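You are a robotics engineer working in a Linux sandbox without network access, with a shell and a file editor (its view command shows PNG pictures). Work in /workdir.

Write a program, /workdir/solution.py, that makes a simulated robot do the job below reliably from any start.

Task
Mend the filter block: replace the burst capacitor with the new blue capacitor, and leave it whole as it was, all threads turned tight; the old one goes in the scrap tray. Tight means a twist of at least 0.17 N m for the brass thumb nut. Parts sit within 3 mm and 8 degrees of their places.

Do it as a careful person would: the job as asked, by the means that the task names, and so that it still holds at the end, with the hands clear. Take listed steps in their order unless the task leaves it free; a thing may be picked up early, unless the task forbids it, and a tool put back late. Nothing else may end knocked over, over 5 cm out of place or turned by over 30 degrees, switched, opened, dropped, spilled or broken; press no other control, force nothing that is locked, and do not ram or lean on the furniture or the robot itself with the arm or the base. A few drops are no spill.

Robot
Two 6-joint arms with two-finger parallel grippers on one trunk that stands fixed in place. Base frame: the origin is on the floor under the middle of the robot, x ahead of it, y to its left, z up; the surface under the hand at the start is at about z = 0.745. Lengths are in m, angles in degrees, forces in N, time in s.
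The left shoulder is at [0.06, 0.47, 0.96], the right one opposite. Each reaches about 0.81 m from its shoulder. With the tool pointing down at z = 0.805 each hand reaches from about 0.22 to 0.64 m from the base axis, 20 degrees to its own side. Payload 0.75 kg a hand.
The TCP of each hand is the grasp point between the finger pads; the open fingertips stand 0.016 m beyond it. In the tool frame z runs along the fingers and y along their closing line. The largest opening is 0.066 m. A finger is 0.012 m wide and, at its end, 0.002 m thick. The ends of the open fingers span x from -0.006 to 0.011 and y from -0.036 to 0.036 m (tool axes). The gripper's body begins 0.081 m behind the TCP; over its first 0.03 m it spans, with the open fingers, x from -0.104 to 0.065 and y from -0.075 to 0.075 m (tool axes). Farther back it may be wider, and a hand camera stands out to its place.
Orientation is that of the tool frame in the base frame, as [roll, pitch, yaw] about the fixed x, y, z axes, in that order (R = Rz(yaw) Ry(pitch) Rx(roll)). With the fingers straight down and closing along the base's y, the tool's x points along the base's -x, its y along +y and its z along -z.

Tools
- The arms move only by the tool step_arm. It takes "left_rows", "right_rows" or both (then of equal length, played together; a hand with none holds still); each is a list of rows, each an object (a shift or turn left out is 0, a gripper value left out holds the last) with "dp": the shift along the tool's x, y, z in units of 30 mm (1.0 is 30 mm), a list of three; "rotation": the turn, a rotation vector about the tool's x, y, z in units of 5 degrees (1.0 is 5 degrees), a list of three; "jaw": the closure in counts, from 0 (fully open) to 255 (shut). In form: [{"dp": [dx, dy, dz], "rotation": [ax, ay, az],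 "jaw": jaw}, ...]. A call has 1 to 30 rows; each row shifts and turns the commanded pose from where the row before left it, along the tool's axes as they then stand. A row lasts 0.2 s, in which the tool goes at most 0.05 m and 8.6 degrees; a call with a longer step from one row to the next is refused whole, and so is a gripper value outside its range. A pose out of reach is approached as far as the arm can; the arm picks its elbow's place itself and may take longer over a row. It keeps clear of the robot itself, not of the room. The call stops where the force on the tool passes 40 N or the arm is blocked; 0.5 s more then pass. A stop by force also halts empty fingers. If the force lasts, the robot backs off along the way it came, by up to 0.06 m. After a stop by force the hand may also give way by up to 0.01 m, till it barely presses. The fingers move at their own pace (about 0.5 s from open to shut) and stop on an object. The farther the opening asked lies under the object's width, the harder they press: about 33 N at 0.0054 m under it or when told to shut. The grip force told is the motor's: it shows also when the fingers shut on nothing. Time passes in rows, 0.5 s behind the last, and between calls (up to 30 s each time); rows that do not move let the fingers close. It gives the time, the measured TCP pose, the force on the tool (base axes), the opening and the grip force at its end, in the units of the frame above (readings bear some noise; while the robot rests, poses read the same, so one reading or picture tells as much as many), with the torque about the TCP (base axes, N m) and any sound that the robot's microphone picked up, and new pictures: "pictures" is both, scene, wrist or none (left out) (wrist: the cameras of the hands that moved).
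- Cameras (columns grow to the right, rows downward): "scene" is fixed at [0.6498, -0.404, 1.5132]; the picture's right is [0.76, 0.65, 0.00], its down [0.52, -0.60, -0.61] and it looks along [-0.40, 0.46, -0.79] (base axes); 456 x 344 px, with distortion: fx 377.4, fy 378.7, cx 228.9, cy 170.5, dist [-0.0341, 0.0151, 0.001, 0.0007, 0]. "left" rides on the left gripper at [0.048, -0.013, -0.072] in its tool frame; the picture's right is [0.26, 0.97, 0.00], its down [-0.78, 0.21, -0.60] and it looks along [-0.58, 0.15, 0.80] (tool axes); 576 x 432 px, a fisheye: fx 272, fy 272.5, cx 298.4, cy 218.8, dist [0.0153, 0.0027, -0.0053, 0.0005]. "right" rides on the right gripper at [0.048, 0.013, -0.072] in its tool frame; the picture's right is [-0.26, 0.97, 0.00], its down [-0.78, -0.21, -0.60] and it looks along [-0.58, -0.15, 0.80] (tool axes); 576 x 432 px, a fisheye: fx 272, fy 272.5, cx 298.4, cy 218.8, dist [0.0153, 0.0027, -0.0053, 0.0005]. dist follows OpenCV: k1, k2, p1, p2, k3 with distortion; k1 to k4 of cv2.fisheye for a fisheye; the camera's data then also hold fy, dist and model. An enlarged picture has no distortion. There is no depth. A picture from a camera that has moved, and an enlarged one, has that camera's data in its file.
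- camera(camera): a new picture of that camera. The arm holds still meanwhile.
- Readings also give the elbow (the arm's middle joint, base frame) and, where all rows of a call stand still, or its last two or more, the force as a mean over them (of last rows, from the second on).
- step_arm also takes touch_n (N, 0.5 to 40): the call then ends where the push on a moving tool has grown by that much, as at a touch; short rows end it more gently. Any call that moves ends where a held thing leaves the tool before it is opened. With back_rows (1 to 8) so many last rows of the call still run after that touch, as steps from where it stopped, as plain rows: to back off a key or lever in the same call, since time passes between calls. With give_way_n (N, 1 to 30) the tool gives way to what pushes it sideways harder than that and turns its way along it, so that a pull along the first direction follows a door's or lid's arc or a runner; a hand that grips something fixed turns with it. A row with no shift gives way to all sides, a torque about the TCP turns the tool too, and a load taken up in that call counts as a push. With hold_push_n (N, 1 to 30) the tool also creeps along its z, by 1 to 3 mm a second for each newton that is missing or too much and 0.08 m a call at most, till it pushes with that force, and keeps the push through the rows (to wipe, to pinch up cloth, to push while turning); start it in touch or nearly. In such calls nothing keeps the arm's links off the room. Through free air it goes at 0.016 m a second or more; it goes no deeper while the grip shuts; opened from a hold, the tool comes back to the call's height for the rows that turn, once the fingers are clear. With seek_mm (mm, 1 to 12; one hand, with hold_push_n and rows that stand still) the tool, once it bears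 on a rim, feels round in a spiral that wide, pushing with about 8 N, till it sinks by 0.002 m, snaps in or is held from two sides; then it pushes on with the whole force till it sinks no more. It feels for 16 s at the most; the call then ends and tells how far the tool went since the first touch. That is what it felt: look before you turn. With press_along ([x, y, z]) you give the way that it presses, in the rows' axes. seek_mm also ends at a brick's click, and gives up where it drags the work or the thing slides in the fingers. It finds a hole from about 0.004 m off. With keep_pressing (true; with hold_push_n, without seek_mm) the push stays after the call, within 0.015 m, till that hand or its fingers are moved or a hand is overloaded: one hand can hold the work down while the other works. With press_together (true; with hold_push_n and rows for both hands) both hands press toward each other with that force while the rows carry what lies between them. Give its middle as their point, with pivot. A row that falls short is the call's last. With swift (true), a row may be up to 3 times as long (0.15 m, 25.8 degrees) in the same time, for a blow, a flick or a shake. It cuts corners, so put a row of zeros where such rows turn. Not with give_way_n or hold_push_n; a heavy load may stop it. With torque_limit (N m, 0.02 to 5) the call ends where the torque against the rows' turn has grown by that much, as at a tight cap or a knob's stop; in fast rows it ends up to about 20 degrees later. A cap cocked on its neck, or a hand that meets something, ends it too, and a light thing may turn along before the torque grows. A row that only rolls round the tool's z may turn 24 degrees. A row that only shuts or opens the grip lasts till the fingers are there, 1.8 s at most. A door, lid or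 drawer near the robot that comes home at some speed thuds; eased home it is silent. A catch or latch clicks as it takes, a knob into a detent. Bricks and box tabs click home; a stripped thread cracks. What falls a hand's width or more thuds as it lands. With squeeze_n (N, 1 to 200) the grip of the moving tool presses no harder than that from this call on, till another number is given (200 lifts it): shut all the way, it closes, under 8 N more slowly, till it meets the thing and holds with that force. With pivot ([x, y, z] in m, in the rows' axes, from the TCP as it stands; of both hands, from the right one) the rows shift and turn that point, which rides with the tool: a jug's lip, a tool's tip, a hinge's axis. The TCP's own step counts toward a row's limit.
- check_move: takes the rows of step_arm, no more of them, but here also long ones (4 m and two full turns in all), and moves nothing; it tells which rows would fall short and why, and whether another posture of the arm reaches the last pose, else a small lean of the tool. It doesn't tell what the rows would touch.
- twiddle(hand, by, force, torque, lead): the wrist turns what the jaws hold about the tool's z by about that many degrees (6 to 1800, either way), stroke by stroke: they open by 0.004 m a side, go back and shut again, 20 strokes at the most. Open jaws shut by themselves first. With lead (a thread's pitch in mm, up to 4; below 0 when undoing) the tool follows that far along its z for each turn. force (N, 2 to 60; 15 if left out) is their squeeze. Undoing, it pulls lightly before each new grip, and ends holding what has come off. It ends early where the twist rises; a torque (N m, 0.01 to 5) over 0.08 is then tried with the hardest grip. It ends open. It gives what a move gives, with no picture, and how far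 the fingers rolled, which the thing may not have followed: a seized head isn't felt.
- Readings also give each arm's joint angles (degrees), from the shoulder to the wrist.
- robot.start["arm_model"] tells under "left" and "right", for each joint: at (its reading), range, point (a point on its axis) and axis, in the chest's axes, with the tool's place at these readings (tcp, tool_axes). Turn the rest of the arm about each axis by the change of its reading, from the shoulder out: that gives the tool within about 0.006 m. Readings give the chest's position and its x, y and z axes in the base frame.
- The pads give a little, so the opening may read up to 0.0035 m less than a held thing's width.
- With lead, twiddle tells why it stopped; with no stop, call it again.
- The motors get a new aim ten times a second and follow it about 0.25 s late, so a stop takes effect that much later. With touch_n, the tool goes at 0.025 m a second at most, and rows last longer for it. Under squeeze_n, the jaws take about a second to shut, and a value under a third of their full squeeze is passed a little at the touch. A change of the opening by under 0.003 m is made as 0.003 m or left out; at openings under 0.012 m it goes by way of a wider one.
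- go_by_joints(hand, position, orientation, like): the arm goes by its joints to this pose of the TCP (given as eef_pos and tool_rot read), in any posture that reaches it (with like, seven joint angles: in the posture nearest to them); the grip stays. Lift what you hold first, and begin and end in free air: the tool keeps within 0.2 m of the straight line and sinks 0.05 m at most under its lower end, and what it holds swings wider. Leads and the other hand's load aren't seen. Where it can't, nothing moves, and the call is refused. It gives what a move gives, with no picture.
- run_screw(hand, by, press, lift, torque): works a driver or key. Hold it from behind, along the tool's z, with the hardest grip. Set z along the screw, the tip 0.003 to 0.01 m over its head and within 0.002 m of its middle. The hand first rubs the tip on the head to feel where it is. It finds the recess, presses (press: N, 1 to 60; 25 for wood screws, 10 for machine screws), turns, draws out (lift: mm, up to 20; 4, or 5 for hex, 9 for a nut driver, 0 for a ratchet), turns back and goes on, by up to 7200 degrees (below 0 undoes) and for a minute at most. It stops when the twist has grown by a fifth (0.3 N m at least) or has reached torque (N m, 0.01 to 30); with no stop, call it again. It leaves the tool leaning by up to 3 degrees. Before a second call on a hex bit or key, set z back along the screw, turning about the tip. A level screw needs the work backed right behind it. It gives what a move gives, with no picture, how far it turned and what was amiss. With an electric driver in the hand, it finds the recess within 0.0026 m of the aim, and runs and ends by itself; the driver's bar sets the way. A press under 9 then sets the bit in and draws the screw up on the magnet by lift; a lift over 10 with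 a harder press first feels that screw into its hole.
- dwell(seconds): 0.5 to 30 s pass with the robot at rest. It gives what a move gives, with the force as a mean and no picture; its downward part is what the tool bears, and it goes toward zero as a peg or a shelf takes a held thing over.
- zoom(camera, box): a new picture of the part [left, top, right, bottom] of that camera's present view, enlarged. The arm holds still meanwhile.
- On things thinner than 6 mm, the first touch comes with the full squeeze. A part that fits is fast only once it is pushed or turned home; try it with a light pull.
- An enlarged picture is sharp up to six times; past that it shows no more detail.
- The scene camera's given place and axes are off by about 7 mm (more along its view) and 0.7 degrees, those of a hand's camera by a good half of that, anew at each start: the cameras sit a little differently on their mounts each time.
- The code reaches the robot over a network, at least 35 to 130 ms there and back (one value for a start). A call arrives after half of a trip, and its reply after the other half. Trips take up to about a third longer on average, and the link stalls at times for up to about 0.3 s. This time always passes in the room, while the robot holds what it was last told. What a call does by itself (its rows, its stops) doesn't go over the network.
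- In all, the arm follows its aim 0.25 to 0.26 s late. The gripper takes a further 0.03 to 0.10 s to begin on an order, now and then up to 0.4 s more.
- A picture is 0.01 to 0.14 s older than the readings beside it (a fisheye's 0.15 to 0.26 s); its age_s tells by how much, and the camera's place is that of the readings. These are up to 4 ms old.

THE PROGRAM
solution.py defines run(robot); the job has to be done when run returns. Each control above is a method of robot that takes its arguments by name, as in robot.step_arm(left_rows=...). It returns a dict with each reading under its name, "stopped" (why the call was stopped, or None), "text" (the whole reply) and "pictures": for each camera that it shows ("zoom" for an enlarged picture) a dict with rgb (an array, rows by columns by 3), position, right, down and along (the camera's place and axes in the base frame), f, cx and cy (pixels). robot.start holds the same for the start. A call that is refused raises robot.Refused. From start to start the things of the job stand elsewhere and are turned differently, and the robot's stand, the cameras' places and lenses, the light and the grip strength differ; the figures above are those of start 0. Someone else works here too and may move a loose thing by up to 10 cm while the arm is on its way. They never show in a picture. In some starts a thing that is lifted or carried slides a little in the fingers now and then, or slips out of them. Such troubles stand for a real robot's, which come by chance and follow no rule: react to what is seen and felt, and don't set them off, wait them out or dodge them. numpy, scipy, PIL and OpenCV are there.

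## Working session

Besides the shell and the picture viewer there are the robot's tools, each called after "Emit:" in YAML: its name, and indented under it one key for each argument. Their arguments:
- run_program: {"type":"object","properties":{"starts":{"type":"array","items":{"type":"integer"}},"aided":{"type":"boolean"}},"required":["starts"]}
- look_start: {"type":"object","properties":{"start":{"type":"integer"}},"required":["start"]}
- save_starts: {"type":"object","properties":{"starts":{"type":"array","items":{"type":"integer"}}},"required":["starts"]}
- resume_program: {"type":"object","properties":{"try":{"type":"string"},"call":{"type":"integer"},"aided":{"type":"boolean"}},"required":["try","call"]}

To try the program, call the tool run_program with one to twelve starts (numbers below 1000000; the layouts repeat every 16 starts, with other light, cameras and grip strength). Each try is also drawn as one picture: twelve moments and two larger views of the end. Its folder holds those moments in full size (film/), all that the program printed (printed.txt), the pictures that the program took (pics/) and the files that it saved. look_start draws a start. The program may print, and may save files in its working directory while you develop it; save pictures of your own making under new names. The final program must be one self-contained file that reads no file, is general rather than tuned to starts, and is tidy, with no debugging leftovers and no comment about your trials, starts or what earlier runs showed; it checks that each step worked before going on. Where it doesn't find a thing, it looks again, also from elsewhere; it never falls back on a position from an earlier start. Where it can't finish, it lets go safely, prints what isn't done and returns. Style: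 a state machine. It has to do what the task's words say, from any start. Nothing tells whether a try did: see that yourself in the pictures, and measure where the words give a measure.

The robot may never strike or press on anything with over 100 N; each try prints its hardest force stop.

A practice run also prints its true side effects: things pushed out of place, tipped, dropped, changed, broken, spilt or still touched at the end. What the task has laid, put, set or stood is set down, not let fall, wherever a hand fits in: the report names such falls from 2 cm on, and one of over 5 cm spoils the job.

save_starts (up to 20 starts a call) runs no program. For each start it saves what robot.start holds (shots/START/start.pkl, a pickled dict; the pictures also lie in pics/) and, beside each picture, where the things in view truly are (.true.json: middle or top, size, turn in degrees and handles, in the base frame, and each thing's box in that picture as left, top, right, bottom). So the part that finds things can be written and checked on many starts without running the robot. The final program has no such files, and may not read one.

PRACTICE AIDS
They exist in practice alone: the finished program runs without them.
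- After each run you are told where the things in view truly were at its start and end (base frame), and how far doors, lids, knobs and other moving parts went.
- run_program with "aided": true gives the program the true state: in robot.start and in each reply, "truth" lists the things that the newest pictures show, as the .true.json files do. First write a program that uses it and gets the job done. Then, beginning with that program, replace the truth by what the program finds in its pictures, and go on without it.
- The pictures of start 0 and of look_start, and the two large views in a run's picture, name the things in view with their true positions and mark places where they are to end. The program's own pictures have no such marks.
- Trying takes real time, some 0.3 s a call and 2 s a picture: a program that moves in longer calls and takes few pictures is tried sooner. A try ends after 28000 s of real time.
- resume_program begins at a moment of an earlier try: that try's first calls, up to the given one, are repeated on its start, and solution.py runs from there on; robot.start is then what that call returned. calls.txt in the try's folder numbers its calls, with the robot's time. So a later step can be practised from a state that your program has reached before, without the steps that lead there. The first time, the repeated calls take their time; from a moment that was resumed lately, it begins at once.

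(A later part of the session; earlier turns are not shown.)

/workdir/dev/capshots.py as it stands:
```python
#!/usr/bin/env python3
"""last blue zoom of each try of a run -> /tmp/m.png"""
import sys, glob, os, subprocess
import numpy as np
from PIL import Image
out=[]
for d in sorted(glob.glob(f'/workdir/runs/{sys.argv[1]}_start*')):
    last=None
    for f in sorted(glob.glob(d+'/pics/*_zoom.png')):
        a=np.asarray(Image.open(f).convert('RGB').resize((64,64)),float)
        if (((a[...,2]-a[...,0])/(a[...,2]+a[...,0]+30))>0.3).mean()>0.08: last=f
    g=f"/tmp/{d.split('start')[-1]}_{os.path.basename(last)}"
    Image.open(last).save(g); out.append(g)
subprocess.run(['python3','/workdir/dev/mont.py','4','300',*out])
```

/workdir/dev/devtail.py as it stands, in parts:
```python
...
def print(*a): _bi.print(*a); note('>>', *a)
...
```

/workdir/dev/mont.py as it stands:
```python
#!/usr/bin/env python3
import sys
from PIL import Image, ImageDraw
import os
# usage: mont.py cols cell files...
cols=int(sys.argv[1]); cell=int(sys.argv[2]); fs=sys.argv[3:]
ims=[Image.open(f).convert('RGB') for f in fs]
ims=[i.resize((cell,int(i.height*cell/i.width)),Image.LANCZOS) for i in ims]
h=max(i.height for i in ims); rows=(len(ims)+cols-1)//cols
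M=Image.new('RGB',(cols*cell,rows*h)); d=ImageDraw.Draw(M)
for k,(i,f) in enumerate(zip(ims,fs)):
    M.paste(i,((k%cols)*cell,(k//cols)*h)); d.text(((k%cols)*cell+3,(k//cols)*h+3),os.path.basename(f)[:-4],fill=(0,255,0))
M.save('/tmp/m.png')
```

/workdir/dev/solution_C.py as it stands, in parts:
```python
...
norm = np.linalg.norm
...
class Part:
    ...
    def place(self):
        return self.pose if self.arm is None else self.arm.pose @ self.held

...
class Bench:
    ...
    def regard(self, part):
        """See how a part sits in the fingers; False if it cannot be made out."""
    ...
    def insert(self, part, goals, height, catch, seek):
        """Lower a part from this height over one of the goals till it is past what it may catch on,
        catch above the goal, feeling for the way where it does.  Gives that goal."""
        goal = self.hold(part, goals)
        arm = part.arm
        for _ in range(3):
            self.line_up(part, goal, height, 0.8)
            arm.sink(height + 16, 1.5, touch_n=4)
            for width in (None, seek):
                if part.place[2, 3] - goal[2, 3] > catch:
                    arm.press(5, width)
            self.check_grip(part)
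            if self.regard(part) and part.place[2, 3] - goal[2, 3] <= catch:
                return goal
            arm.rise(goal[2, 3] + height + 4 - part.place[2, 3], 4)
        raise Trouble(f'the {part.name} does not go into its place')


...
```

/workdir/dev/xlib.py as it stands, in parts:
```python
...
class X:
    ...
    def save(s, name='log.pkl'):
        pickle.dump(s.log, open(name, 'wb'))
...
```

View /tmp/m.png

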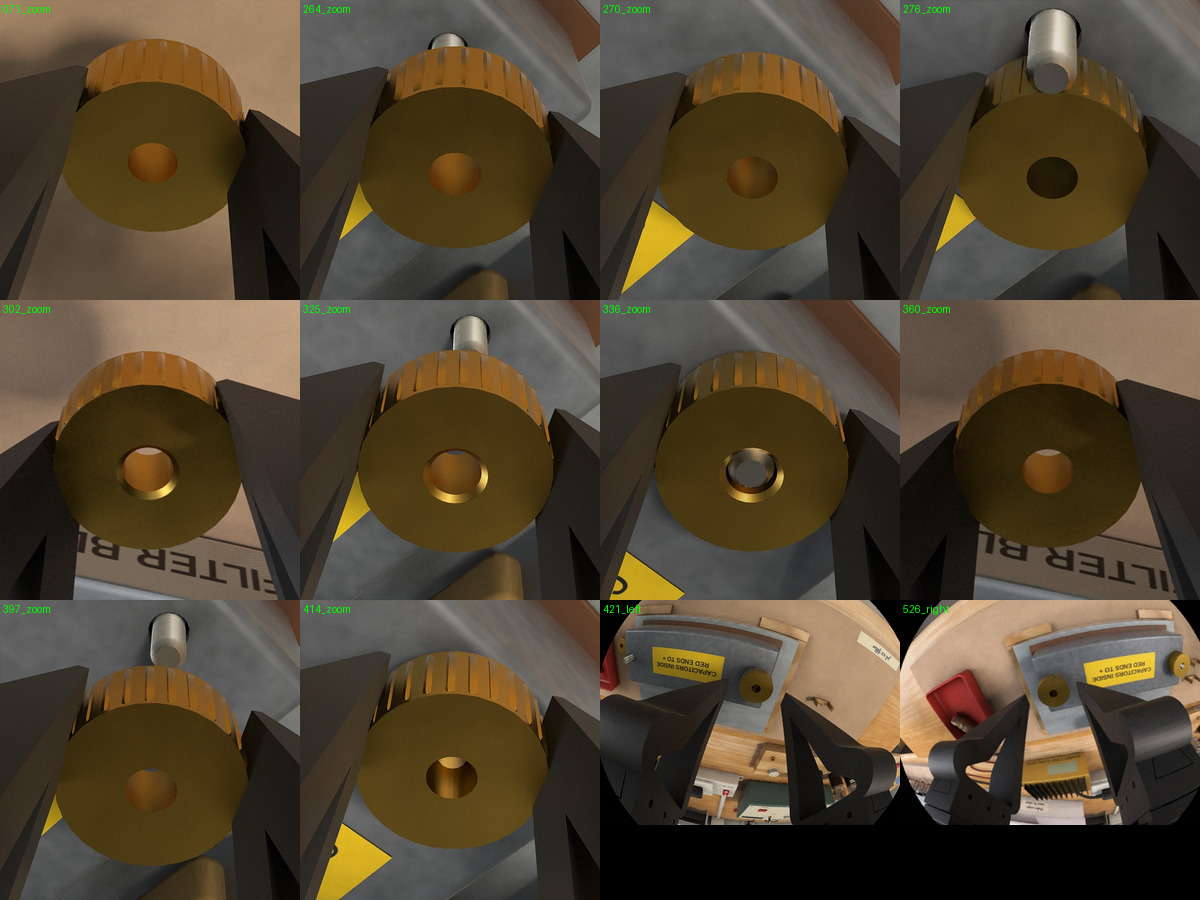

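```bash
cd /workdir
python3 - <<'E'
import glob,re,numpy as np
res={'nut':[], 'cover':[], 'capacitor':[]}
for run in ('053','055','057','058','059','060','061'):
  for d in sorted(glob.glob(f'/workdir/runs/{run}_start*')):
    try: T=open(d+'/trace.txt').read().split('\n')
    except: continue
    for i,l in enumerate(T[1:-1],1):
        m=re.match(r'\s+regard #(\d+) (.*?) True .* place \[([^\]]*)\]',l)
        if m and 'insert' in T[i-1] and 'line_up' not in T[i-1]:
            p=np.array(m.group(3).split(),float); k=m.group(2).split()[-1]
            nxt=T[i+1]
            ok='/insert' not in nxt
            if k=='nut': off=np.hypot(p[0],abs(p[1])-64); dz=p[2]-5.5
            elif k=='cover': off=np.hypot(*p[:2]); dz=p[2]
            else: off=np.hypot(p[0],min(abs(p[1]),abs(abs(p[1])-38))); dz=p[2]+21
            res[k].append((ok,round(off,1),round(dz,1),d[-12:],m.group(1)))
for k,v in res.items():
    a=sorted([x for x in v if x[0]],key=lambda x:-x[1]); b=sorted([x for x in v if not x[0]],key=lambda x:-x[1])
    print(k,'accepted',len(a),'top',[x[1:] for x in a[:5]]); print('   rejected',len(b),[x[1:3] for x in b[:8]])
E
cd runs/063_start542/pics; python3 /workdir/dev/mont.py 4 300 198_left.png 204_left.png 209_left.png 223_zoom.png 229_zoom.png 237_zoom.png 245_zoom.png 252_zoom.png 263_zoom.png 270_zoom.png 302_zoom.png 304_zoom.png
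```

```text
nut accepted 139 top [(np.float64(1.5), np.float64(1.4), '055_start208', '251'), (np.float64(1.5), np.float64(1.4), '057_start408', '243'), (np.float64(1.4), np.float64(0.3), '/055_start62', '335'), (np.float64(1.4), np.float64(1.5), '060_start431', '241'), (np.float64(1.3), np.float64(1.7), '/053_start18', '279')]
   rejected 5 [(np.float64(10.3), np.float64(7.3)), (np.float64(8.6), np.float64(7.4)), (np.float64(5.8), np.float64(6.9)), (np.float64(3.3), np.float64(7.0)), (np.float64(0.9), np.float64(9.8))]
cover accepted 68 top [(np.float64(2.9), np.float64(0.0), '057_start418', '215'), (np.float64(2.5), np.float64(-0.3), '/055_start86', '217'), (np.float64(2.4), np.float64(0.7), '053_start208', '240'), (np.float64(2.4), np.float64(-0.0), '/053_start21', '217'), (np.float64(2.4), np.float64(0.1), '058_start310', '224')]
   rejected 9 [(np.float64(7.0), np.float64(17.9)), (np.float64(6.5), np.float64(18.4)), (np.float64(6.3), np.float64(18.8)), (np.float64(6.3), np.float64(17.9)), (np.float64(6.2), np.float64(15.2)), (np.float64(6.2), np.float64(18.5)), (np.float64(4.1), np.float64(15.1)), (np.float64(3.0), np.float64(15.1))]
capacitor accepted 69 top [(np.float64(3.1), np.float64(10.8), 's/055_start0', '184'), (np.float64(2.8), np.float64(10.9), '058_start310', '187'), (np.float64(2.8), np.float64(-0.3), '060_start421', '184'), (np.float64(2.7), np.float64(10.6), '055_start211', '212'), (np.float64(2.7), np.float64(-0.2), '061_start421', '187')]
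   rejected 0 []
```

View /tmp/m.png

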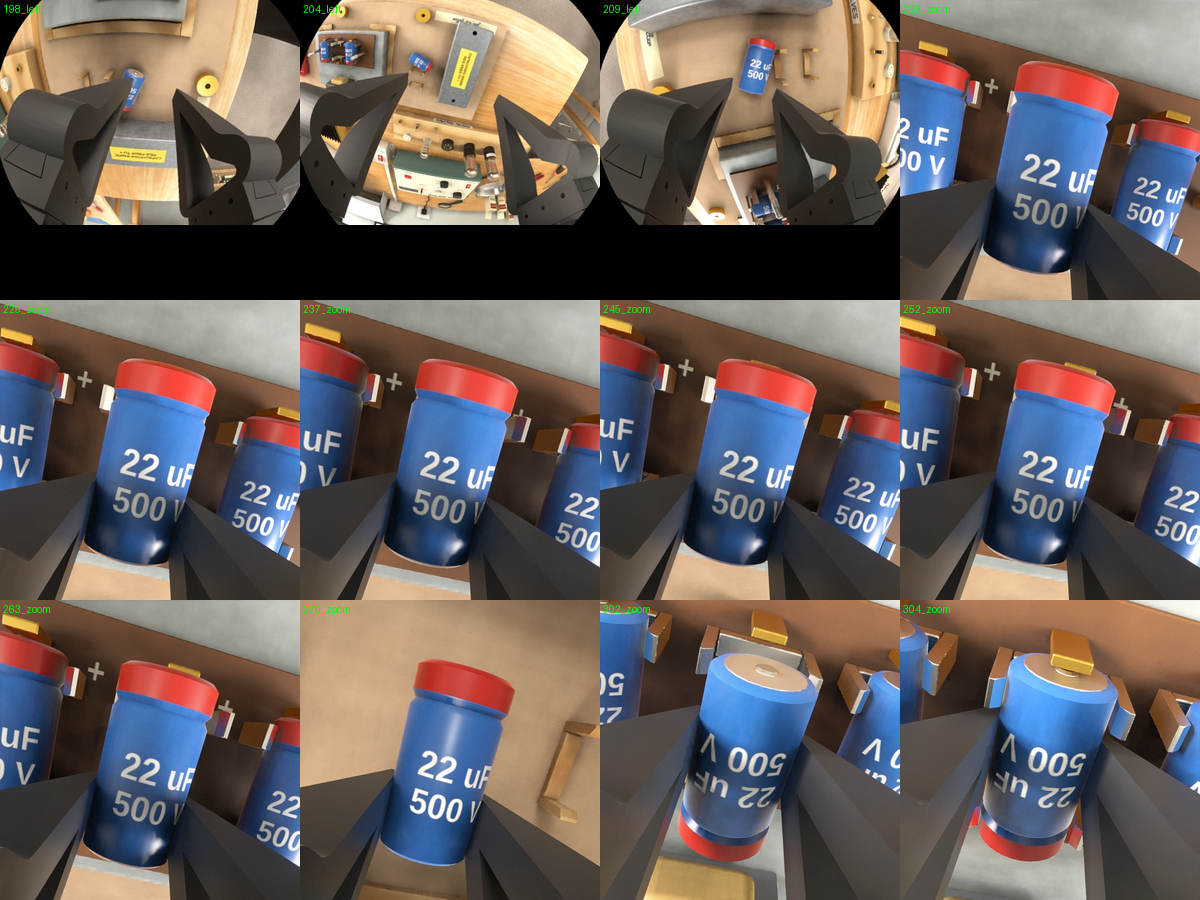

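```bash
cd /workdir; python3 - <<'E'
p='src/50_bench.py'; s=open(p).read()
a="            if self.regard(part) and part.place[2, 3] - goal[2, 3] <= catch:\n"
b="            if self.regard(part) and part.place[2, 3] - goal[2, 3] <= catch and norm((part.place - goal)[:2, 3]) < 7:\n"
assert s.count(a)==1; open(p,'w').write(s.replace(a,b))
E
cat src/[0-9]*.py > solution.py; cp solution.py dev/solution_D.py; diff dev/solution_C.py solution.py; awk 'length>120' solution.py | wc -l; python3 -c "import solution; print('ok')"
```

```text
1435c1435
<             if self.regard(part) and part.place[2, 3] - goal[2, 3] <= catch:
---
>             if self.regard(part) and part.place[2, 3] - goal[2, 3] <= catch and norm((part.place - goal)[:2, 3]) < 7:
0
ok
```

Emit:
run_program:
  starts: [548,549,550,551,552,553,554,555,556,557,558,559]

```text
start 548: the program ran to its end; ended at 744 s after 401 calls; force stops 0; side effects: none; picture: runs/064_start548/film.png
truly, at the start (base frame, m): grey filter cover middle [0.425, -0.02, 0.8], turned -90.0 degrees; blue capacitor middle [0.411, 0.217, 0.768], turned 60.0 degrees; brass thumb nut middle [0.425, 0.044, 0.823], turned -90.0 degrees; brass thumb nut middle [0.425, -0.084, 0.823], turned -90.0 degrees; scrap tray top [0.448, -0.245, 0.761], turned -90.0 degrees; filter block middle [0.453, -0.02, 0.793], turned -90.0 degrees; filter board middle [0.438, -0.02, 0.761], turned -90.0 degrees; spare preamp valve middle [0.635, 0.195, 0.798], turned -90.0 degrees; scrap tray middle [0.448, -0.245, 0.769], turned -90.0 degrees; spare rectifier valve middle [0.63, 0.31, 0.815], turned -90.0 degrees; valve rack middle [0.615, 0.25, 0.756], turned -90.0 degrees; spare power valve middle [0.63, 0.37, 0.817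], turned -90.0 degrees; speaker plug middle [0.578, -0.22, 0.752], turned -177.0 degrees; test button middle [0.767, 0.155, 0.822], slid to -0.0 (shut 0.0, open 0.002); valve type knob middle [0.761, 0.27, 0.829], turned to -0.0 degrees (shut -50.0, open 100.0); dummy load middle [0.658, -0.14, 0.781], turned -90.0 degrees
truly, at the end (base frame, m): grey filter cover middle [0.424, -0.021, 0.8], turned -90.0 degrees; brass thumb nut middle [0.424, 0.043, 0.823], turned 124.0 degrees; brass thumb nut middle [0.424, -0.085, 0.823], turned 141.0 degrees; burst capacitor middle [0.468, -0.23, 0.772], turned -61.0 degrees; scrap tray top [0.448, -0.245, 0.761], turned -90.0 degrees; scrap tray middle [0.448, -0.245, 0.769], turned -90.0 degrees; spare rectifier valve middle [0.63, 0.31, 0.815], turned -90.0 degrees; speaker plug middle [0.578, -0.22, 0.752], turned -177.0 degrees; speaker lead middle [0.624, -0.365, 0.748]; valve rack middle [0.615, 0.25, 0.756], turned -90.0 degrees
truly, parts that move: test button slides from 0 (shut) to 2 (open) mm: -0 at the start, -0 to -0 on the way, -0 at the end; valve type knob turns from -50 (shut) to 100 (open) degrees: -0 at the start, -0 to -0 on the way, -0 at the end; bench outlet switch turns from -12 (shut) to 12 (open) degrees: -12 at the start, -12 to -12 on the way, -12 at the end

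start 549: the program ran to its end; ended at 761 s after 414 calls; force stops 0; side effects: none; picture: runs/064_start549/film.png
truly, at the start (base frame, m): grey filter cover middle [0.375, 0.13, 0.8], turned -90.0 degrees; blue capacitor middle [0.34, 0.267, 0.768], turned 44.0 degrees; brass thumb nut middle [0.375, 0.194, 0.823], turned -90.0 degrees; brass thumb nut middle [0.375, 0.066, 0.823], turned -90.0 degrees; scrap tray top [0.398, -0.095, 0.761], turned -90.0 degrees; scrap tray middle [0.398, -0.095, 0.769], turned -90.0 degrees; filter block middle [0.403, 0.13, 0.793], turned -90.0 degrees; filter board middle [0.388, 0.13, 0.761], turned -90.0 degrees; speaker plug middle [0.528, -0.07, 0.752], turned -177.0 degrees; spare rectifier valve middle [0.58, 0.46, 0.815], turned -90.0 degrees; dummy load middle [0.608, 0.01, 0.781], turned -90.0 degrees; spare power valve middle [0.58, 0.52, 0.817], turned -90.0 degrees; spare preamp valve middle [0.585, 0.345, 0.798], turned -90.0 degrees; valve rack middle [0.565, 0.4, 0.756], turned -90.0 degrees; speaker lead middle [0.574, -0.215, 0.748]; valve type knob middle [0.711, 0.42, 0.829], turned to -0.0 degrees (shut -50.0, open 100.0)
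truly, at the end (base frame, m): grey filter cover middle [0.374, 0.131, 0.8], turned -90.0 degrees; brass thumb nut middle [0.374, 0.195, 0.823], turned 159.0 degrees; brass thumb nut middle [0.374, 0.067, 0.823], turned 124.0 degrees; burst capacitor middle [0.37, -0.081, 0.772], turned -151.0 degrees; scrap tray top [0.398, -0.095, 0.761], turned -90.0 degrees; spare rectifier valve middle [0.58, 0.46, 0.815], turned -90.0 degrees; spare preamp valve middle [0.585, 0.345, 0.798], turned -90.0 degrees; filter block middle [0.402, 0.131, 0.793], turned -90.0 degrees; valve rack middle [0.565, 0.4, 0.756], turned -90.0 degrees; spare power valve middle [0.58, 0.52, 0.817], turned -90.0 degrees; filter board middle [0.388, 0.13, 0.761], turned -90.0 degrees; scrap tray middle [0.398, -0.095, 0.769], turned -90.0 degrees; rectifier retainer middle [0.623, -0.538, 0.857], turned to -0.0 degrees (shut 0.0, open 14.0); speaker lead middle [0.574, -0.215, 0.748]; rectifier valve middle [0.637, -0.547, 0.833], turned -91.0 degrees; fuse cap middle [0.594, -0.65, 0.896], turned -91.0 degrees
truly, parts that move: valve type knob turns from -50 (shut) to 100 (open) degrees: -0 at the start, -0 to -0 on the way, -0 at the end; test button slides from 0 (shut) to 2 (open) mm: -0 at the start, -0 to -0 on the way, -0 at the end; bench outlet switch turns from -12 (shut) to 12 (open) degrees: -12 at the start, -12 to -12 on the way, -12 at the end; rectifier retainer turns from 0 (shut) to 14 (open) degrees: -0 at the start, -0 to -0 on the way, -0 at the end
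seat_cover: the left hand was stopped: stopped in row 4 (left hand): the held thing left the tool; the commanded pose is now the measured one

start 550: the program ran to its end; ended at 759 s after 430 calls; force stops 0; side effects: none; picture: runs/064_start550/film.png
truly, at the start (base frame, m): grey filter cover middle [0.425, 0.03, 0.8], turned -90.0 degrees; blue capacitor middle [0.35, 0.137, 0.768], turned -171.0 degrees; brass thumb nut middle [0.425, 0.094, 0.823], turned -90.0 degrees; brass thumb nut middle [0.425, -0.034, 0.823], turned -90.0 degrees; scrap tray top [0.448, -0.195, 0.761], turned -90.0 degrees; scrap tray middle [0.448, -0.195, 0.769], turned -90.0 degrees; filter block middle [0.453, 0.03, 0.793], turned -90.0 degrees; speaker plug middle [0.578, -0.17, 0.752], turned -177.0 degrees; filter board middle [0.438, 0.03, 0.761], turned -90.0 degrees; dummy load middle [0.657, -0.09, 0.781], turned -90.0 degrees; speaker lead middle [0.624, -0.315, 0.748]; spare preamp valve middle [0.635, 0.245, 0.798], turned -90.0 degrees; amplifier cord middle [0.711, -0.328, 0.768]; valve rack middle [0.615, 0.3, 0.756], turned -90.0 degrees; spare rectifier valve middle [0.63, 0.36, 0.815], turned -90.0 degrees
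truly, at the end (base frame, m): grey filter cover middle [0.425, 0.028, 0.8], turned -90.0 degrees; brass thumb nut middle [0.424, 0.093, 0.823], turned 126.0 degrees; brass thumb nut middle [0.424, -0.035, 0.823], turned 155.0 degrees; burst capacitor middle [0.464, -0.212, 0.772], turned 120.0 degrees; scrap tray top [0.448, -0.195, 0.761], turned -90.0 degrees; scrap tray middle [0.448, -0.195, 0.769], turned -90.0 degrees; spare rectifier valve middle [0.63, 0.36, 0.815], turned -90.0 degrees; glass fuse middle [0.587, 0.26, 0.779], turned -90.0 degrees; blackened fuse middle [0.587, 0.215, 0.779], turned -90.0 degrees; valve rack middle [0.615, 0.3, 0.756], turned -90.0 degrees; spare preamp valve middle [0.635, 0.245, 0.798], turned -90.0 degrees; speaker lead middle [0.624, -0.315, 0.748]; speaker plug middle [0.578, -0.17, 0.752], turned -177.0 degrees; filter block middle [0.452, 0.029, 0.793], turned -90.0 degrees; filter board middle [0.438, 0.03, 0.761], turned -90.0 degrees
truly, parts that move: test button slides from 0 (shut) to 2 (open) mm: -0 at the start, -0 to -0 on the way, -0 at the end; valve type knob turns from -50 (shut) to 100 (open) degrees: -0 at the start, -0 to -0 on the way, -0 at the end; bench outlet switch turns from -12 (shut) to 12 (open) degrees: -12 at the start, -12 to -12 on the way, -12 at the end
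put_aside: the cover is not in the fingers
put_aside: the left hand was stopped: stopped in row 6 (left hand): the held thing left the tool; the commanded pose is now the measured one

start 551: the program ran to its end; ended at 752 s after 420 calls; force stops 0; side effects: none; picture: runs/064_start551/film.png
truly, at the start (base frame, m): grey filter cover middle [0.375, -0.02, 0.8], turned -90.0 degrees; blue capacitor middle [0.356, 0.11, 0.768], turned 76.0 degrees; brass thumb nut middle [0.375, 0.044, 0.823], turned -90.0 degrees; brass thumb nut middle [0.375, -0.084, 0.823], turned -90.0 degrees; scrap tray top [0.398, -0.245, 0.761], turned -90.0 degrees; filter block middle [0.403, -0.02, 0.793], turned -90.0 degrees; scrap tray middle [0.398, -0.245, 0.769], turned -90.0 degrees; filter board middle [0.388, -0.02, 0.761], turned -90.0 degrees; speaker plug middle [0.528, -0.22, 0.752], turned -177.0 degrees; spare preamp valve middle [0.585, 0.195, 0.798], turned -90.0 degrees; dummy load middle [0.608, -0.14, 0.781], turned -90.0 degrees; spare rectifier valve middle [0.58, 0.31, 0.815], turned -90.0 degrees; valve rack middle [0.565, 0.25, 0.756], turned -90.0 degrees; spare power valve middle [0.58, 0.37, 0.817], turned -90.0 degrees; speaker lead middle [0.574, -0.365, 0.748]; test button middle [0.717, 0.155, 0.822], slid to -0.0 (shut 0.0, open 0.002)
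truly, at the end (base frame, m): grey filter cover middle [0.375, -0.02, 0.8], turned -90.0 degrees; brass thumb nut middle [0.374, 0.043, 0.823], turned 124.0 degrees; brass thumb nut middle [0.374, -0.085, 0.823], turned 155.0 degrees; burst capacitor middle [0.42, -0.258, 0.772], turned -60.0 degrees; scrap tray top [0.398, -0.245, 0.761], turned -90.0 degrees; scrap tray middle [0.398, -0.245, 0.769], turned -90.0 degrees; spare rectifier valve middle [0.58, 0.31, 0.815], turned -90.0 degrees; glass fuse middle [0.537, 0.21, 0.779], turned -90.0 degrees; speaker plug middle [0.528, -0.22, 0.752], turned -177.0 degrees; speaker lead middle [0.574, -0.365, 0.748]; valve rack middle [0.565, 0.25, 0.756], turned -90.0 degrees; blackened fuse middle [0.537, 0.165, 0.779], turned -90.0 degrees; spare preamp valve middle [0.585, 0.195, 0.798], turned -90.0 degrees; amplifier cord middle [0.661, -0.378, 0.768]; paint brush middle [0.57, 0.64, 0.753], turned -82.0 degrees; filter block middle [0.402, -0.021, 0.793], turned -90.0 degrees
truly, parts that move: test button slides from 0 (shut) to 2 (open) mm: -0 at the start, -0 to -0 on the way, -0 at the end; valve type knob turns from -50 (shut) to 100 (open) degrees: -0 at the start, -0 to -0 on the way, -0 at the end; bench outlet switch turns from -12 (shut) to 12 (open) degrees: -12 at the start, -12 to -12 on the way, -12 at the end

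start 552: the program ran to its end; ended at 756 s after 416 calls; force stops 0; side effects: none; picture: runs/064_start552/film.png
truly, at the start (base frame, m): grey filter cover middle [0.375, 0.03, 0.8], turned -90.0 degrees; blue capacitor middle [0.293, 0.071, 0.768], turned -38.0 degrees; brass thumb nut middle [0.375, 0.094, 0.823], turned -90.0 degrees; brass thumb nut middle [0.375, -0.034, 0.823], turned -90.0 degrees; scrap tray top [0.398, -0.195, 0.761], turned -90.0 degrees; filter block middle [0.403, 0.03, 0.793], turned -90.0 degrees; scrap tray middle [0.398, -0.195, 0.769], turned -90.0 degrees; filter board middle [0.388, 0.03, 0.761], turned -90.0 degrees; blackened fuse middle [0.537, 0.215, 0.779], turned -90.0 degrees; speaker plug middle [0.528, -0.17, 0.752], turned -177.0 degrees; spare preamp valve middle [0.585, 0.245, 0.798], turned -90.0 degrees; dummy load middle [0.608, -0.09, 0.781], turned -90.0 degrees; spare rectifier valve middle [0.58, 0.36, 0.815], turned -90.0 degrees; valve rack middle [0.565, 0.3, 0.756], turned -90.0 degrees; speaker lead middle [0.574, -0.315, 0.748]; test button middle [0.717, 0.205, 0.822], slid to -0.0 (shut 0.0, open 0.002)
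truly, at the end (base frame, m): grey filter cover middle [0.374, 0.029, 0.8], turned -90.0 degrees; brass thumb nut middle [0.374, 0.093, 0.823], turned 125.0 degrees; brass thumb nut middle [0.374, -0.035, 0.823], turned 157.0 degrees; burst capacitor middle [0.418, -0.209, 0.772], turned -60.0 degrees; scrap tray top [0.398, -0.195, 0.761], turned -90.0 degrees; scrap tray middle [0.398, -0.195, 0.769], turned -90.0 degrees; spare rectifier valve middle [0.58, 0.36, 0.815], turned -90.0 degrees; blackened fuse middle [0.537, 0.215, 0.779], turned -90.0 degrees; valve rack middle [0.565, 0.3, 0.756], turned -90.0 degrees; spare preamp valve middle [0.585, 0.245, 0.798], turned -90.0 degrees; speaker lead middle [0.574, -0.315, 0.748]; speaker plug middle [0.528, -0.17, 0.752], turned -177.0 degrees; filter block middle [0.402, 0.029, 0.793], turned -90.0 degrees; amplifier cord middle [0.661, -0.328, 0.768]; filter board middle [0.388, 0.03, 0.761], turned -90.0 degrees
truly, parts that move: test button slides from 0 (shut) to 2 (open) mm: -0 at the start, -0 to -0 on the way, -0 at the end; valve type knob turns from -50 (shut) to 100 (open) degrees: -0 at the start, -0 to -0 on the way, -0 at the end; bench outlet switch turns from -12 (shut) to 12 (open) degrees: -12 at the start, -12 to -12 on the way, -12 at the end

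start 553: the program ran to its end; ended at 711 s after 427 calls; force stops 0; side effects: none; picture: runs/064_start553/film.png
truly, at the start (base frame, m): grey filter cover middle [0.425, 0.18, 0.8], turned -90.0 degrees; blue capacitor middle [0.344, 0.121, 0.768], turned -176.0 degrees; brass thumb nut middle [0.425, 0.244, 0.823], turned -90.0 degrees; brass thumb nut middle [0.425, 0.116, 0.823], turned -90.0 degrees; scrap tray top [0.448, -0.045, 0.761], turned -90.0 degrees; scrap tray middle [0.448, -0.045, 0.769], turned -90.0 degrees; filter block middle [0.453, 0.18, 0.793], turned -90.0 degrees; filter board middle [0.438, 0.18, 0.761], turned -90.0 degrees; speaker plug middle [0.578, -0.02, 0.752], turned -177.0 degrees; dummy load middle [0.658, 0.06, 0.781], turned -90.0 degrees; speaker lead middle [0.624, -0.165, 0.748]; amplifier cord middle [0.711, -0.178, 0.768]; spare preamp valve middle [0.635, 0.395, 0.798], turned -90.0 degrees
truly, at the end (base frame, m): grey filter cover middle [0.424, 0.18, 0.8], turned -90.0 degrees; brass thumb nut middle [0.424, 0.245, 0.823], turned 155.0 degrees; brass thumb nut middle [0.424, 0.117, 0.823], turned 156.0 degrees; burst capacitor middle [0.423, -0.028, 0.772], turned -151.0 degrees; scrap tray top [0.448, -0.045, 0.761], turned -90.0 degrees; filter block middle [0.452, 0.181, 0.793], turned -90.0 degrees; filter board middle [0.438, 0.18, 0.761], turned -90.0 degrees; spare preamp valve middle [0.635, 0.395, 0.798], turned -90.0 degrees; valve rack middle [0.615, 0.45, 0.756], turned -90.0 degrees; rectifier retainer middle [0.673, -0.487, 0.857], turned to -0.0 degrees (shut 0.0, open 14.0); scrap tray middle [0.448, -0.045, 0.769], turned -90.0 degrees; fuse cap middle [0.644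, -0.6, 0.896], turned -91.0 degrees; left power valve retainer middle [0.672, -0.554, 0.857], turned to -0.0 degrees (shut 0.0, open 14.0)
truly, parts that move: test button slides from 0 (shut) to 2 (open) mm: -0 at the start, -0 to -0 on the way, -0 at the end; valve type knob turns from -50 (shut) to 100 (open) degrees: -0 at the start, -0 to -0 on the way, -0 at the end; bench outlet switch turns from -12 (shut) to 12 (open) degrees: -12 at the start, -12 to -12 on the way, -12 at the end; valve tester switch turns from -12 (shut) to 12 (open) degrees: -12 at the start, -12 to -12 on the way, -12 at the end; rectifier retainer turns from 0 (shut) to 14 (open) degrees: -0 at the start, -0 to -0 on the way, -0 at the end; left power valve retainer turns from 0 (shut) to 14 (open) degrees: -0 at the start, -0 to -0 on the way, -0 at the end

start 554: the program ran to its end; ended at 692 s after 393 calls; force stops 0; side effects: none; picture: runs/064_start554/film.png
truly, at the start (base frame, m): grey filter cover middle [0.425, 0.13, 0.8], turned -90.0 degrees; blue capacitor middle [0.411, 0.294, 0.768], turned -63.0 degrees; brass thumb nut middle [0.425, 0.194, 0.823], turned -90.0 degrees; brass thumb nut middle [0.425, 0.066, 0.823], turned -90.0 degrees; scrap tray top [0.448, -0.095, 0.761], turned -90.0 degrees; scrap tray middle [0.448, -0.095, 0.769], turned -90.0 degrees; filter block middle [0.453, 0.13, 0.793], turned -90.0 degrees; filter board middle [0.438, 0.13, 0.761], turned -90.0 degrees; speaker plug middle [0.578, -0.07, 0.752], turned -177.0 degrees; spare rectifier valve middle [0.63, 0.46, 0.815], turned -90.0 degrees; spare preamp valve middle [0.635, 0.345, 0.798], turned -90.0 degrees; dummy load middle [0.658, 0.01, 0.781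], turned -90.0 degrees; spare power valve middle [0.63, 0.52, 0.817], turned -90.0 degrees; valve rack middle [0.615, 0.4, 0.756], turned -90.0 degrees; speaker lead middle [0.624, -0.215, 0.748]; valve type knob middle [0.761, 0.42, 0.829], turned to -0.0 degrees (shut -50.0, open 100.0)
truly, at the end (base frame, m): grey filter cover middle [0.425, 0.129, 0.8], turned -90.0 degrees; brass thumb nut middle [0.424, 0.194, 0.823], turned 155.0 degrees; brass thumb nut middle [0.424, 0.066, 0.823], turned 123.0 degrees; burst capacitor middle [0.424, -0.087, 0.772], turned -150.0 degrees; scrap tray top [0.448, -0.095, 0.761], turned -90.0 degrees; filter block middle [0.452, 0.13, 0.793], turned -90.0 degrees; filter board middle [0.438, 0.13, 0.761], turned -90.0 degrees; valve rack middle [0.615, 0.4, 0.756], turned -90.0 degrees; spare power valve middle [0.63, 0.52, 0.817], turned -90.0 degrees; scrap tray middle [0.448, -0.095, 0.769], turned -90.0 degrees; rectifier retainer middle [0.673, -0.538, 0.857], turned to -0.0 degrees (shut 0.0, open 14.0); speaker lead middle [0.624, -0.215, 0.748]; fuse cap middle [0.644, -0.65, 0.896], turned -91.0 degrees; rectifier valve middle [0.687, -0.547, 0.833], turned -91.0 degrees; left power valve retainer middle [0.672, -0.604, 0.857], turned to -0.0 degrees (shut 0.0, open 14.0)
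truly, parts that move: valve type knob turns from -50 (shut) to 100 (open) degrees: -0 at the start, -0 to -0 on the way, -0 at the end; test button slides from 0 (shut) to 2 (open) mm: -0 at the start, -0 to -0 on the way, -0 at the end; bench outlet switch turns from -12 (shut) to 12 (open) degrees: -12 at the start, -12 to -12 on the way, -12 at the end; rectifier retainer turns from 0 (shut) to 14 (open) degrees: -0 at the start, -0 to -0 on the way, -0 at the end; left power valve retainer turns from 0 (shut) to 14 (open) degrees: -0 at the start, -0 to -0 on the way, -0 at the end

start 555: the program ran to its end; ended at 749 s after 416 calls; force stops 0; side effects: none; picture: runs/064_start555/film.png
truly, at the start (base frame, m): grey filter cover middle [0.375, 0.08, 0.8], turned -90.0 degrees; blue capacitor middle [0.294, 0.128, 0.768], turned 177.0 degrees; brass thumb nut middle [0.375, 0.144, 0.823], turned -90.0 degrees; brass thumb nut middle [0.375, 0.016, 0.823], turned -90.0 degrees; scrap tray top [0.398, -0.145, 0.761], turned -90.0 degrees; scrap tray middle [0.398, -0.145, 0.769], turned -90.0 degrees; filter block middle [0.403, 0.08, 0.793], turned -90.0 degrees; speaker plug middle [0.528, -0.12, 0.752], turned -177.0 degrees; filter board middle [0.388, 0.08, 0.761], turned -90.0 degrees; dummy load middle [0.608, -0.04, 0.781], turned -90.0 degrees; speaker lead middle [0.574, -0.265, 0.748]; blackened fuse middle [0.537, 0.265, 0.779], turned -90.0 degrees; glass fuse middle [0.537, 0.31, 0.779], turned -90.0 degrees; spare preamp valve middle [0.585, 0.295, 0.798], turned -90.0 degrees; amplifier cord middle [0.661, -0.278, 0.768]
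truly, at the end (base frame, m): grey filter cover middle [0.375, 0.078, 0.8], turned -90.0 degrees; brass thumb nut middle [0.374, 0.143, 0.823], turned 110.0 degrees; brass thumb nut middle [0.374, 0.015, 0.823], turned 112.0 degrees; burst capacitor middle [0.417, -0.16, 0.772], turned 120.0 degrees; scrap tray top [0.398, -0.145, 0.761], turned -90.0 degrees; glass fuse middle [0.537, 0.31, 0.779], turned -90.0 degrees; scrap tray middle [0.398, -0.145, 0.769], turned -90.0 degrees; blackened fuse middle [0.537, 0.265, 0.779], turned -90.0 degrees; valve rack middle [0.565, 0.35, 0.756], turned -90.0 degrees; spare preamp valve middle [0.585, 0.295, 0.798], turned -90.0 degrees; speaker lead middle [0.574, -0.265, 0.748]; filter block middle [0.402, 0.079, 0.793], turned -90.0 degrees; filter board middle [0.388, 0.08, 0.761], turned -90.0 degrees; rectifier retainer middle [0.623, -0.587, 0.857], turned to -0.0 degrees (shut 0.0, open 14.0); speaker plug middle [0.528, -0.12, 0.752], turned -177.0 degrees; rectifier valve middle [0.637, -0.597, 0.833], turned -91.0 degrees
truly, parts that move: test button slides from 0 (shut) to 2 (open) mm: -0 at the start, -0 to -0 on the way, -0 at the end; rectifier retainer turns from 0 (shut) to 14 (open) degrees: -0 at the start, -0 to -0 on the way, -0 at the end; bench outlet switch turns from -12 (shut) to 12 (open) degrees: -12 at the start, -12 to -12 on the way, -12 at the end; valve type knob turns from -50 (shut) to 100 (open) degrees: -0 at the start, -0 to -0 on the way, -0 at the end
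seat_nut: the left hand was stopped: stopped in row 5 (left hand): the held thing left the tool; the commanded pose is now the measured one

start 556: the program ran to its end; ended at 840 s after 483 calls; force stops 0; side effects: none; picture: runs/064_start556/film.png
truly, at the start (base frame, m): grey filter cover middle [0.375, -0.02, 0.8], turned -90.0 degrees; blue capacitor middle [0.339, 0.173, 0.768], turned 1.0 degrees; brass thumb nut middle [0.375, 0.044, 0.823], turned -90.0 degrees; brass thumb nut middle [0.375, -0.084, 0.823], turned -90.0 degrees; scrap tray top [0.398, -0.245, 0.761], turned -90.0 degrees; scrap tray middle [0.398, -0.245, 0.769], turned -90.0 degrees; filter block middle [0.403, -0.02, 0.793], turned -90.0 degrees; filter board middle [0.388, -0.02, 0.761], turned -90.0 degrees; speaker plug middle [0.528, -0.22, 0.752], turned -177.0 degrees; dummy load middle [0.608, -0.14, 0.781], turned -90.0 degrees; blackened fuse middle [0.537, 0.165, 0.779], turned -90.0 degrees; glass fuse middle [0.537, 0.21, 0.779], turned -90.0 degrees; speaker lead middle [0.574, -0.365, 0.748]; spare preamp valve middle [0.585, 0.195, 0.798], turned -90.0 degrees
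truly, at the end (base frame, m): grey filter cover middle [0.375, -0.02, 0.8], turned -90.0 degrees; brass thumb nut middle [0.374, 0.043, 0.823], turned 125.0 degrees; brass thumb nut middle [0.374, -0.085, 0.823], turned 153.0 degrees; burst capacitor middle [0.419, -0.258, 0.772], turned -60.0 degrees; scrap tray top [0.398, -0.245, 0.761], turned -90.0 degrees; scrap tray middle [0.398, -0.245, 0.769], turned -90.0 degrees; spare power valve middle [0.58, 0.37, 0.817], turned -90.0 degrees; spare rectifier valve middle [0.58, 0.31, 0.815], turned -90.0 degrees; glass fuse middle [0.537, 0.21, 0.779], turned -90.0 degrees; speaker plug middle [0.528, -0.22, 0.752], turned -177.0 degrees; speaker lead middle [0.574, -0.365, 0.748]; valve rack middle [0.565, 0.25, 0.756], turned -90.0 degrees; blackened fuse middle [0.537, 0.165, 0.779], turned -90.0 degrees; glass beaker middle [0.63, 0.455, 0.8], turned -90.0 degrees; spare preamp valve middle [0.585, 0.195, 0.798], turned -90.0 degrees; filter block middle [0.402, -0.021, 0.793], turned -90.0 degrees
truly, parts that move: bench outlet switch turns from -12 (shut) to 12 (open) degrees: -12 at the start, -12 to -12 on the way, -12 at the end

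start 557: the program ran to its end; ended at 734 s after 416 calls; force stops 0; side effects: none; picture: runs/064_start557/film.png
truly, at the start (base frame, m): grey filter cover middle [0.425, 0.03, 0.8], turned -90.0 degrees; blue capacitor middle [0.347, 0.036, 0.768], turned -103.0 degrees; brass thumb nut middle [0.425, 0.094, 0.823], turned -90.0 degrees; brass thumb nut middle [0.425, -0.034, 0.823], turned -90.0 degrees; scrap tray top [0.448, -0.195, 0.761], turned -90.0 degrees; filter block middle [0.453, 0.03, 0.793], turned -90.0 degrees; filter board middle [0.438, 0.03, 0.761], turned -90.0 degrees; blackened fuse middle [0.587, 0.215, 0.779], turned -90.0 degrees; spare preamp valve middle [0.635, 0.245, 0.798], turned -90.0 degrees; scrap tray middle [0.448, -0.195, 0.769], turned -90.0 degrees; spare rectifier valve middle [0.63, 0.36, 0.815], turned -90.0 degrees; valve rack middle [0.615, 0.3, 0.756], turned -90.0 degrees; spare power valve middle [0.63, 0.42, 0.817], turned -90.0 degrees; speaker plug middle [0.578, -0.17, 0.752], turned -177.0 degrees; test button middle [0.767, 0.205, 0.822], slid to -0.0 (shut 0.0, open 0.002); valve type knob middle [0.761, 0.32, 0.829], turned to -0.0 degrees (shut -50.0, open 100.0)
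truly, at the end (base frame, m): grey filter cover middle [0.424, 0.03, 0.8], turned -90.0 degrees; brass thumb nut middle [0.424, 0.093, 0.823], turned 163.0 degrees; brass thumb nut middle [0.424, -0.035, 0.823], turned 154.0 degrees; burst capacitor middle [0.467, -0.211, 0.772], turned 120.0 degrees; scrap tray top [0.448, -0.195, 0.761], turned -90.0 degrees; scrap tray middle [0.448, -0.195, 0.769], turned -90.0 degrees; spare rectifier valve middle [0.63, 0.36, 0.815], turned -90.0 degrees; spare power valve middle [0.63, 0.42, 0.817], turned -90.0 degrees; blackened fuse middle [0.587, 0.215, 0.779], turned -90.0 degrees; valve rack middle [0.615, 0.3, 0.756], turned -90.0 degrees; speaker lead middle [0.624, -0.315, 0.748]; spare preamp valve middle [0.635, 0.245, 0.798], turned -90.0 degrees; speaker plug middle [0.578, -0.17, 0.752], turned -177.0 degrees; filter block middle [0.452, 0.029, 0.793], turned -90.0 degrees; filter board middle [0.438, 0.03, 0.761], turned -90.0 degrees
truly, parts that move: test button slides from 0 (shut) to 2 (open) mm: -0 at the start, -0 to -0 on the way, -0 at the end; valve type knob turns from -50 (shut) to 100 (open) degrees: -0 at the start, -0 to -0 on the way, -0 at the end; bench outlet switch turns from -12 (shut) to 12 (open) degrees: -12 at the start, -12 to -12 on the way, -12 at the end

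start 558: the program ran to its end; ended at 741 s after 410 calls; force stops 0; side effects: none; picture: runs/064_start558/film.png
truly, at the start (base frame, m): grey filter cover middle [0.425, 0.03, 0.8], turned -90.0 degrees; blue capacitor middle [0.404, 0.181, 0.768], turned -11.0 degrees; brass thumb nut middle [0.425, 0.094, 0.823], turned -90.0 degrees; brass thumb nut middle [0.425, -0.034, 0.823], turned -90.0 degrees; scrap tray top [0.448, -0.195, 0.761], turned -90.0 degrees; scrap tray middle [0.448, -0.195, 0.769], turned -90.0 degrees; filter block middle [0.453, 0.03, 0.793], turned -90.0 degrees; filter board middle [0.438, 0.03, 0.761], turned -90.0 degrees; speaker plug middle [0.578, -0.17, 0.752], turned -177.0 degrees; dummy load middle [0.657, -0.09, 0.781], turned -90.0 degrees
truly, at the end (base frame, m): grey filter cover middle [0.425, 0.028, 0.8], turned -90.0 degrees; brass thumb nut middle [0.424, 0.093, 0.823], turned 124.0 degrees; brass thumb nut middle [0.424, -0.035, 0.823], turned 154.0 degrees; burst capacitor middle [0.467, -0.212, 0.772], turned 119.0 degrees; scrap tray top [0.448, -0.195, 0.761], turned -90.0 degrees; scrap tray middle [0.448, -0.195, 0.769], turned -90.0 degrees; spare rectifier valve middle [0.63, 0.36, 0.815], turned -90.0 degrees; glass fuse middle [0.587, 0.26, 0.779], turned -90.0 degrees; blackened fuse middle [0.587, 0.215, 0.779], turned -90.0 degrees; valve rack middle [0.615, 0.3, 0.756], turned -90.0 degrees; spare preamp valve middle [0.635, 0.245, 0.798], turned -90.0 degrees; speaker lead middle [0.624, -0.315, 0.748]; speaker plug middle [0.578, -0.17, 0.752], turned -177.0 degrees; filter block middle [0.452, 0.029, 0.793], turned -90.0 degrees; filter board middle [0.438,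 0.03, 0.761], turned -90.0 degrees
truly, parts that move: test button slides from 0 (shut) to 2 (open) mm: -0 at the start, -0 to -0 on the way, -0 at the end; valve type knob turns from -50 (shut) to 100 (open) degrees: -0 at the start, -0 to -0 on the way, -0 at the end; bench outlet switch turns from -12 (shut) to 12 (open) degrees: -12 at the start, -12 to -12 on the way, -12 at the end

start 559: the program ran to its end; ended at 748 s after 417 calls; force stops 0; side effects: none; picture: runs/064_start559/film.png
truly, at the start (base frame, m): grey filter cover middle [0.325, 0.03, 0.8], turned -90.0 degrees; blue capacitor middle [0.399, 0.248, 0.768], turned -138.0 degrees; brass thumb nut middle [0.325, 0.094, 0.823], turned -90.0 degrees; brass thumb nut middle [0.325, -0.034, 0.823], turned -90.0 degrees; scrap tray top [0.348, -0.195, 0.761], turned -90.0 degrees; spare preamp valve middle [0.535, 0.245, 0.798], turned -90.0 degrees; filter block middle [0.353, 0.03, 0.793], turned -90.0 degrees; filter board middle [0.338, 0.03, 0.761], turned -90.0 degrees; spare rectifier valve middle [0.53, 0.36, 0.815], turned -90.0 degrees; valve rack middle [0.515, 0.3, 0.756], turned -90.0 degrees; spare power valve middle [0.53, 0.42, 0.817], turned -90.0 degrees; scrap tray middle [0.348, -0.195, 0.769], turned -90.0 degrees; test button middle [0.667, 0.205, 0.822], slid to -0.0 (shut 0.0, open 0.002); valve type knob middle [0.661, 0.32, 0.829], turned to -0.0 degrees (shut -50.0, open 100.0); bench outlet switch middle [0.659, 0.1, 0.784], turned to -12.0 degrees (shut -12.0, open 12.0); amplifier plug middle [0.655, 0.022, 0.793], turned -90.0 degrees
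truly, at the end (base frame, m): grey filter cover middle [0.325, 0.03, 0.8], turned -90.0 degrees; brass thumb nut middle [0.324, 0.093, 0.823], turned 173.0 degrees; brass thumb nut middle [0.324, -0.035, 0.823], turned 97.0 degrees; burst capacitor middle [0.367, -0.207, 0.772], turned -60.0 degrees; scrap tray top [0.348, -0.195, 0.761], turned -90.0 degrees; spare power valve middle [0.53, 0.42, 0.817], turned -90.0 degrees; scrap tray middle [0.348, -0.195, 0.769], turned -90.0 degrees; spare rectifier valve middle [0.53, 0.36, 0.815], turned -90.0 degrees; valve rack middle [0.515, 0.3, 0.756], turned -90.0 degrees; speaker lead middle [0.524, -0.315, 0.748]; spare preamp valve middle [0.535, 0.245, 0.798], turned -90.0 degrees; speaker plug middle [0.478, -0.17, 0.752], turned -177.0 degrees; glass beaker middle [0.58, 0.505, 0.8], turned -90.0 degrees; amplifier cord middle [0.611, -0.328, 0.768]; valve tester switch middle [0.664, 0.4, 0.823], turned to -12.0 degrees (shut -12.0, open 12.0); valve type knob middle [0.661, 0.32, 0.829], turned to -0.0 degrees (shut -50.0, open 100.0)
truly, parts that move: test button slides from 0 (shut) to 2 (open) mm: -0 at the start, -0 to -0 on the way, -0 at the end; valve type knob turns from -50 (shut) to 100 (open) degrees: -0 at the start, -0 to -0 on the way, -0 at the end; bench outlet switch turns from -12 (shut) to 12 (open) degrees: -12 at the start, -12 to -12 on the way, -12 at the end; valve tester switch turns from -12 (shut) to 12 (open) degrees: -12 at the start, -12 to -12 on the way, -12 at the end
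seat_nut: the right hand was stopped: stopped in row 5 (right hand): the held thing left the tool; the commanded pose is now the measured one
seat_nut: the right nut is not in the fingers
```

```bash
cd /workdir; cmp solution.py dev/solution_D.py && cmp solution.py runs/064_start559/solution.py && echo same; grep -l "Not done" runs/064_*/printed.txt; python3 dev/capshots.py 064; cp /tmp/m.png /tmp/caps064.png; fs=""; for d in runs/064_start*; do f=$(ls $d/film/11_*); g=/tmp/end_${d##*start}.png; python3 -c "
from PIL import Image
Image.open('$f').save('$g')"; fs="$fs $g"; done; python3 dev/mont.py 4 380 $fs; cp /tmp/m.png /tmp/ends064.png
```

```text
same
```

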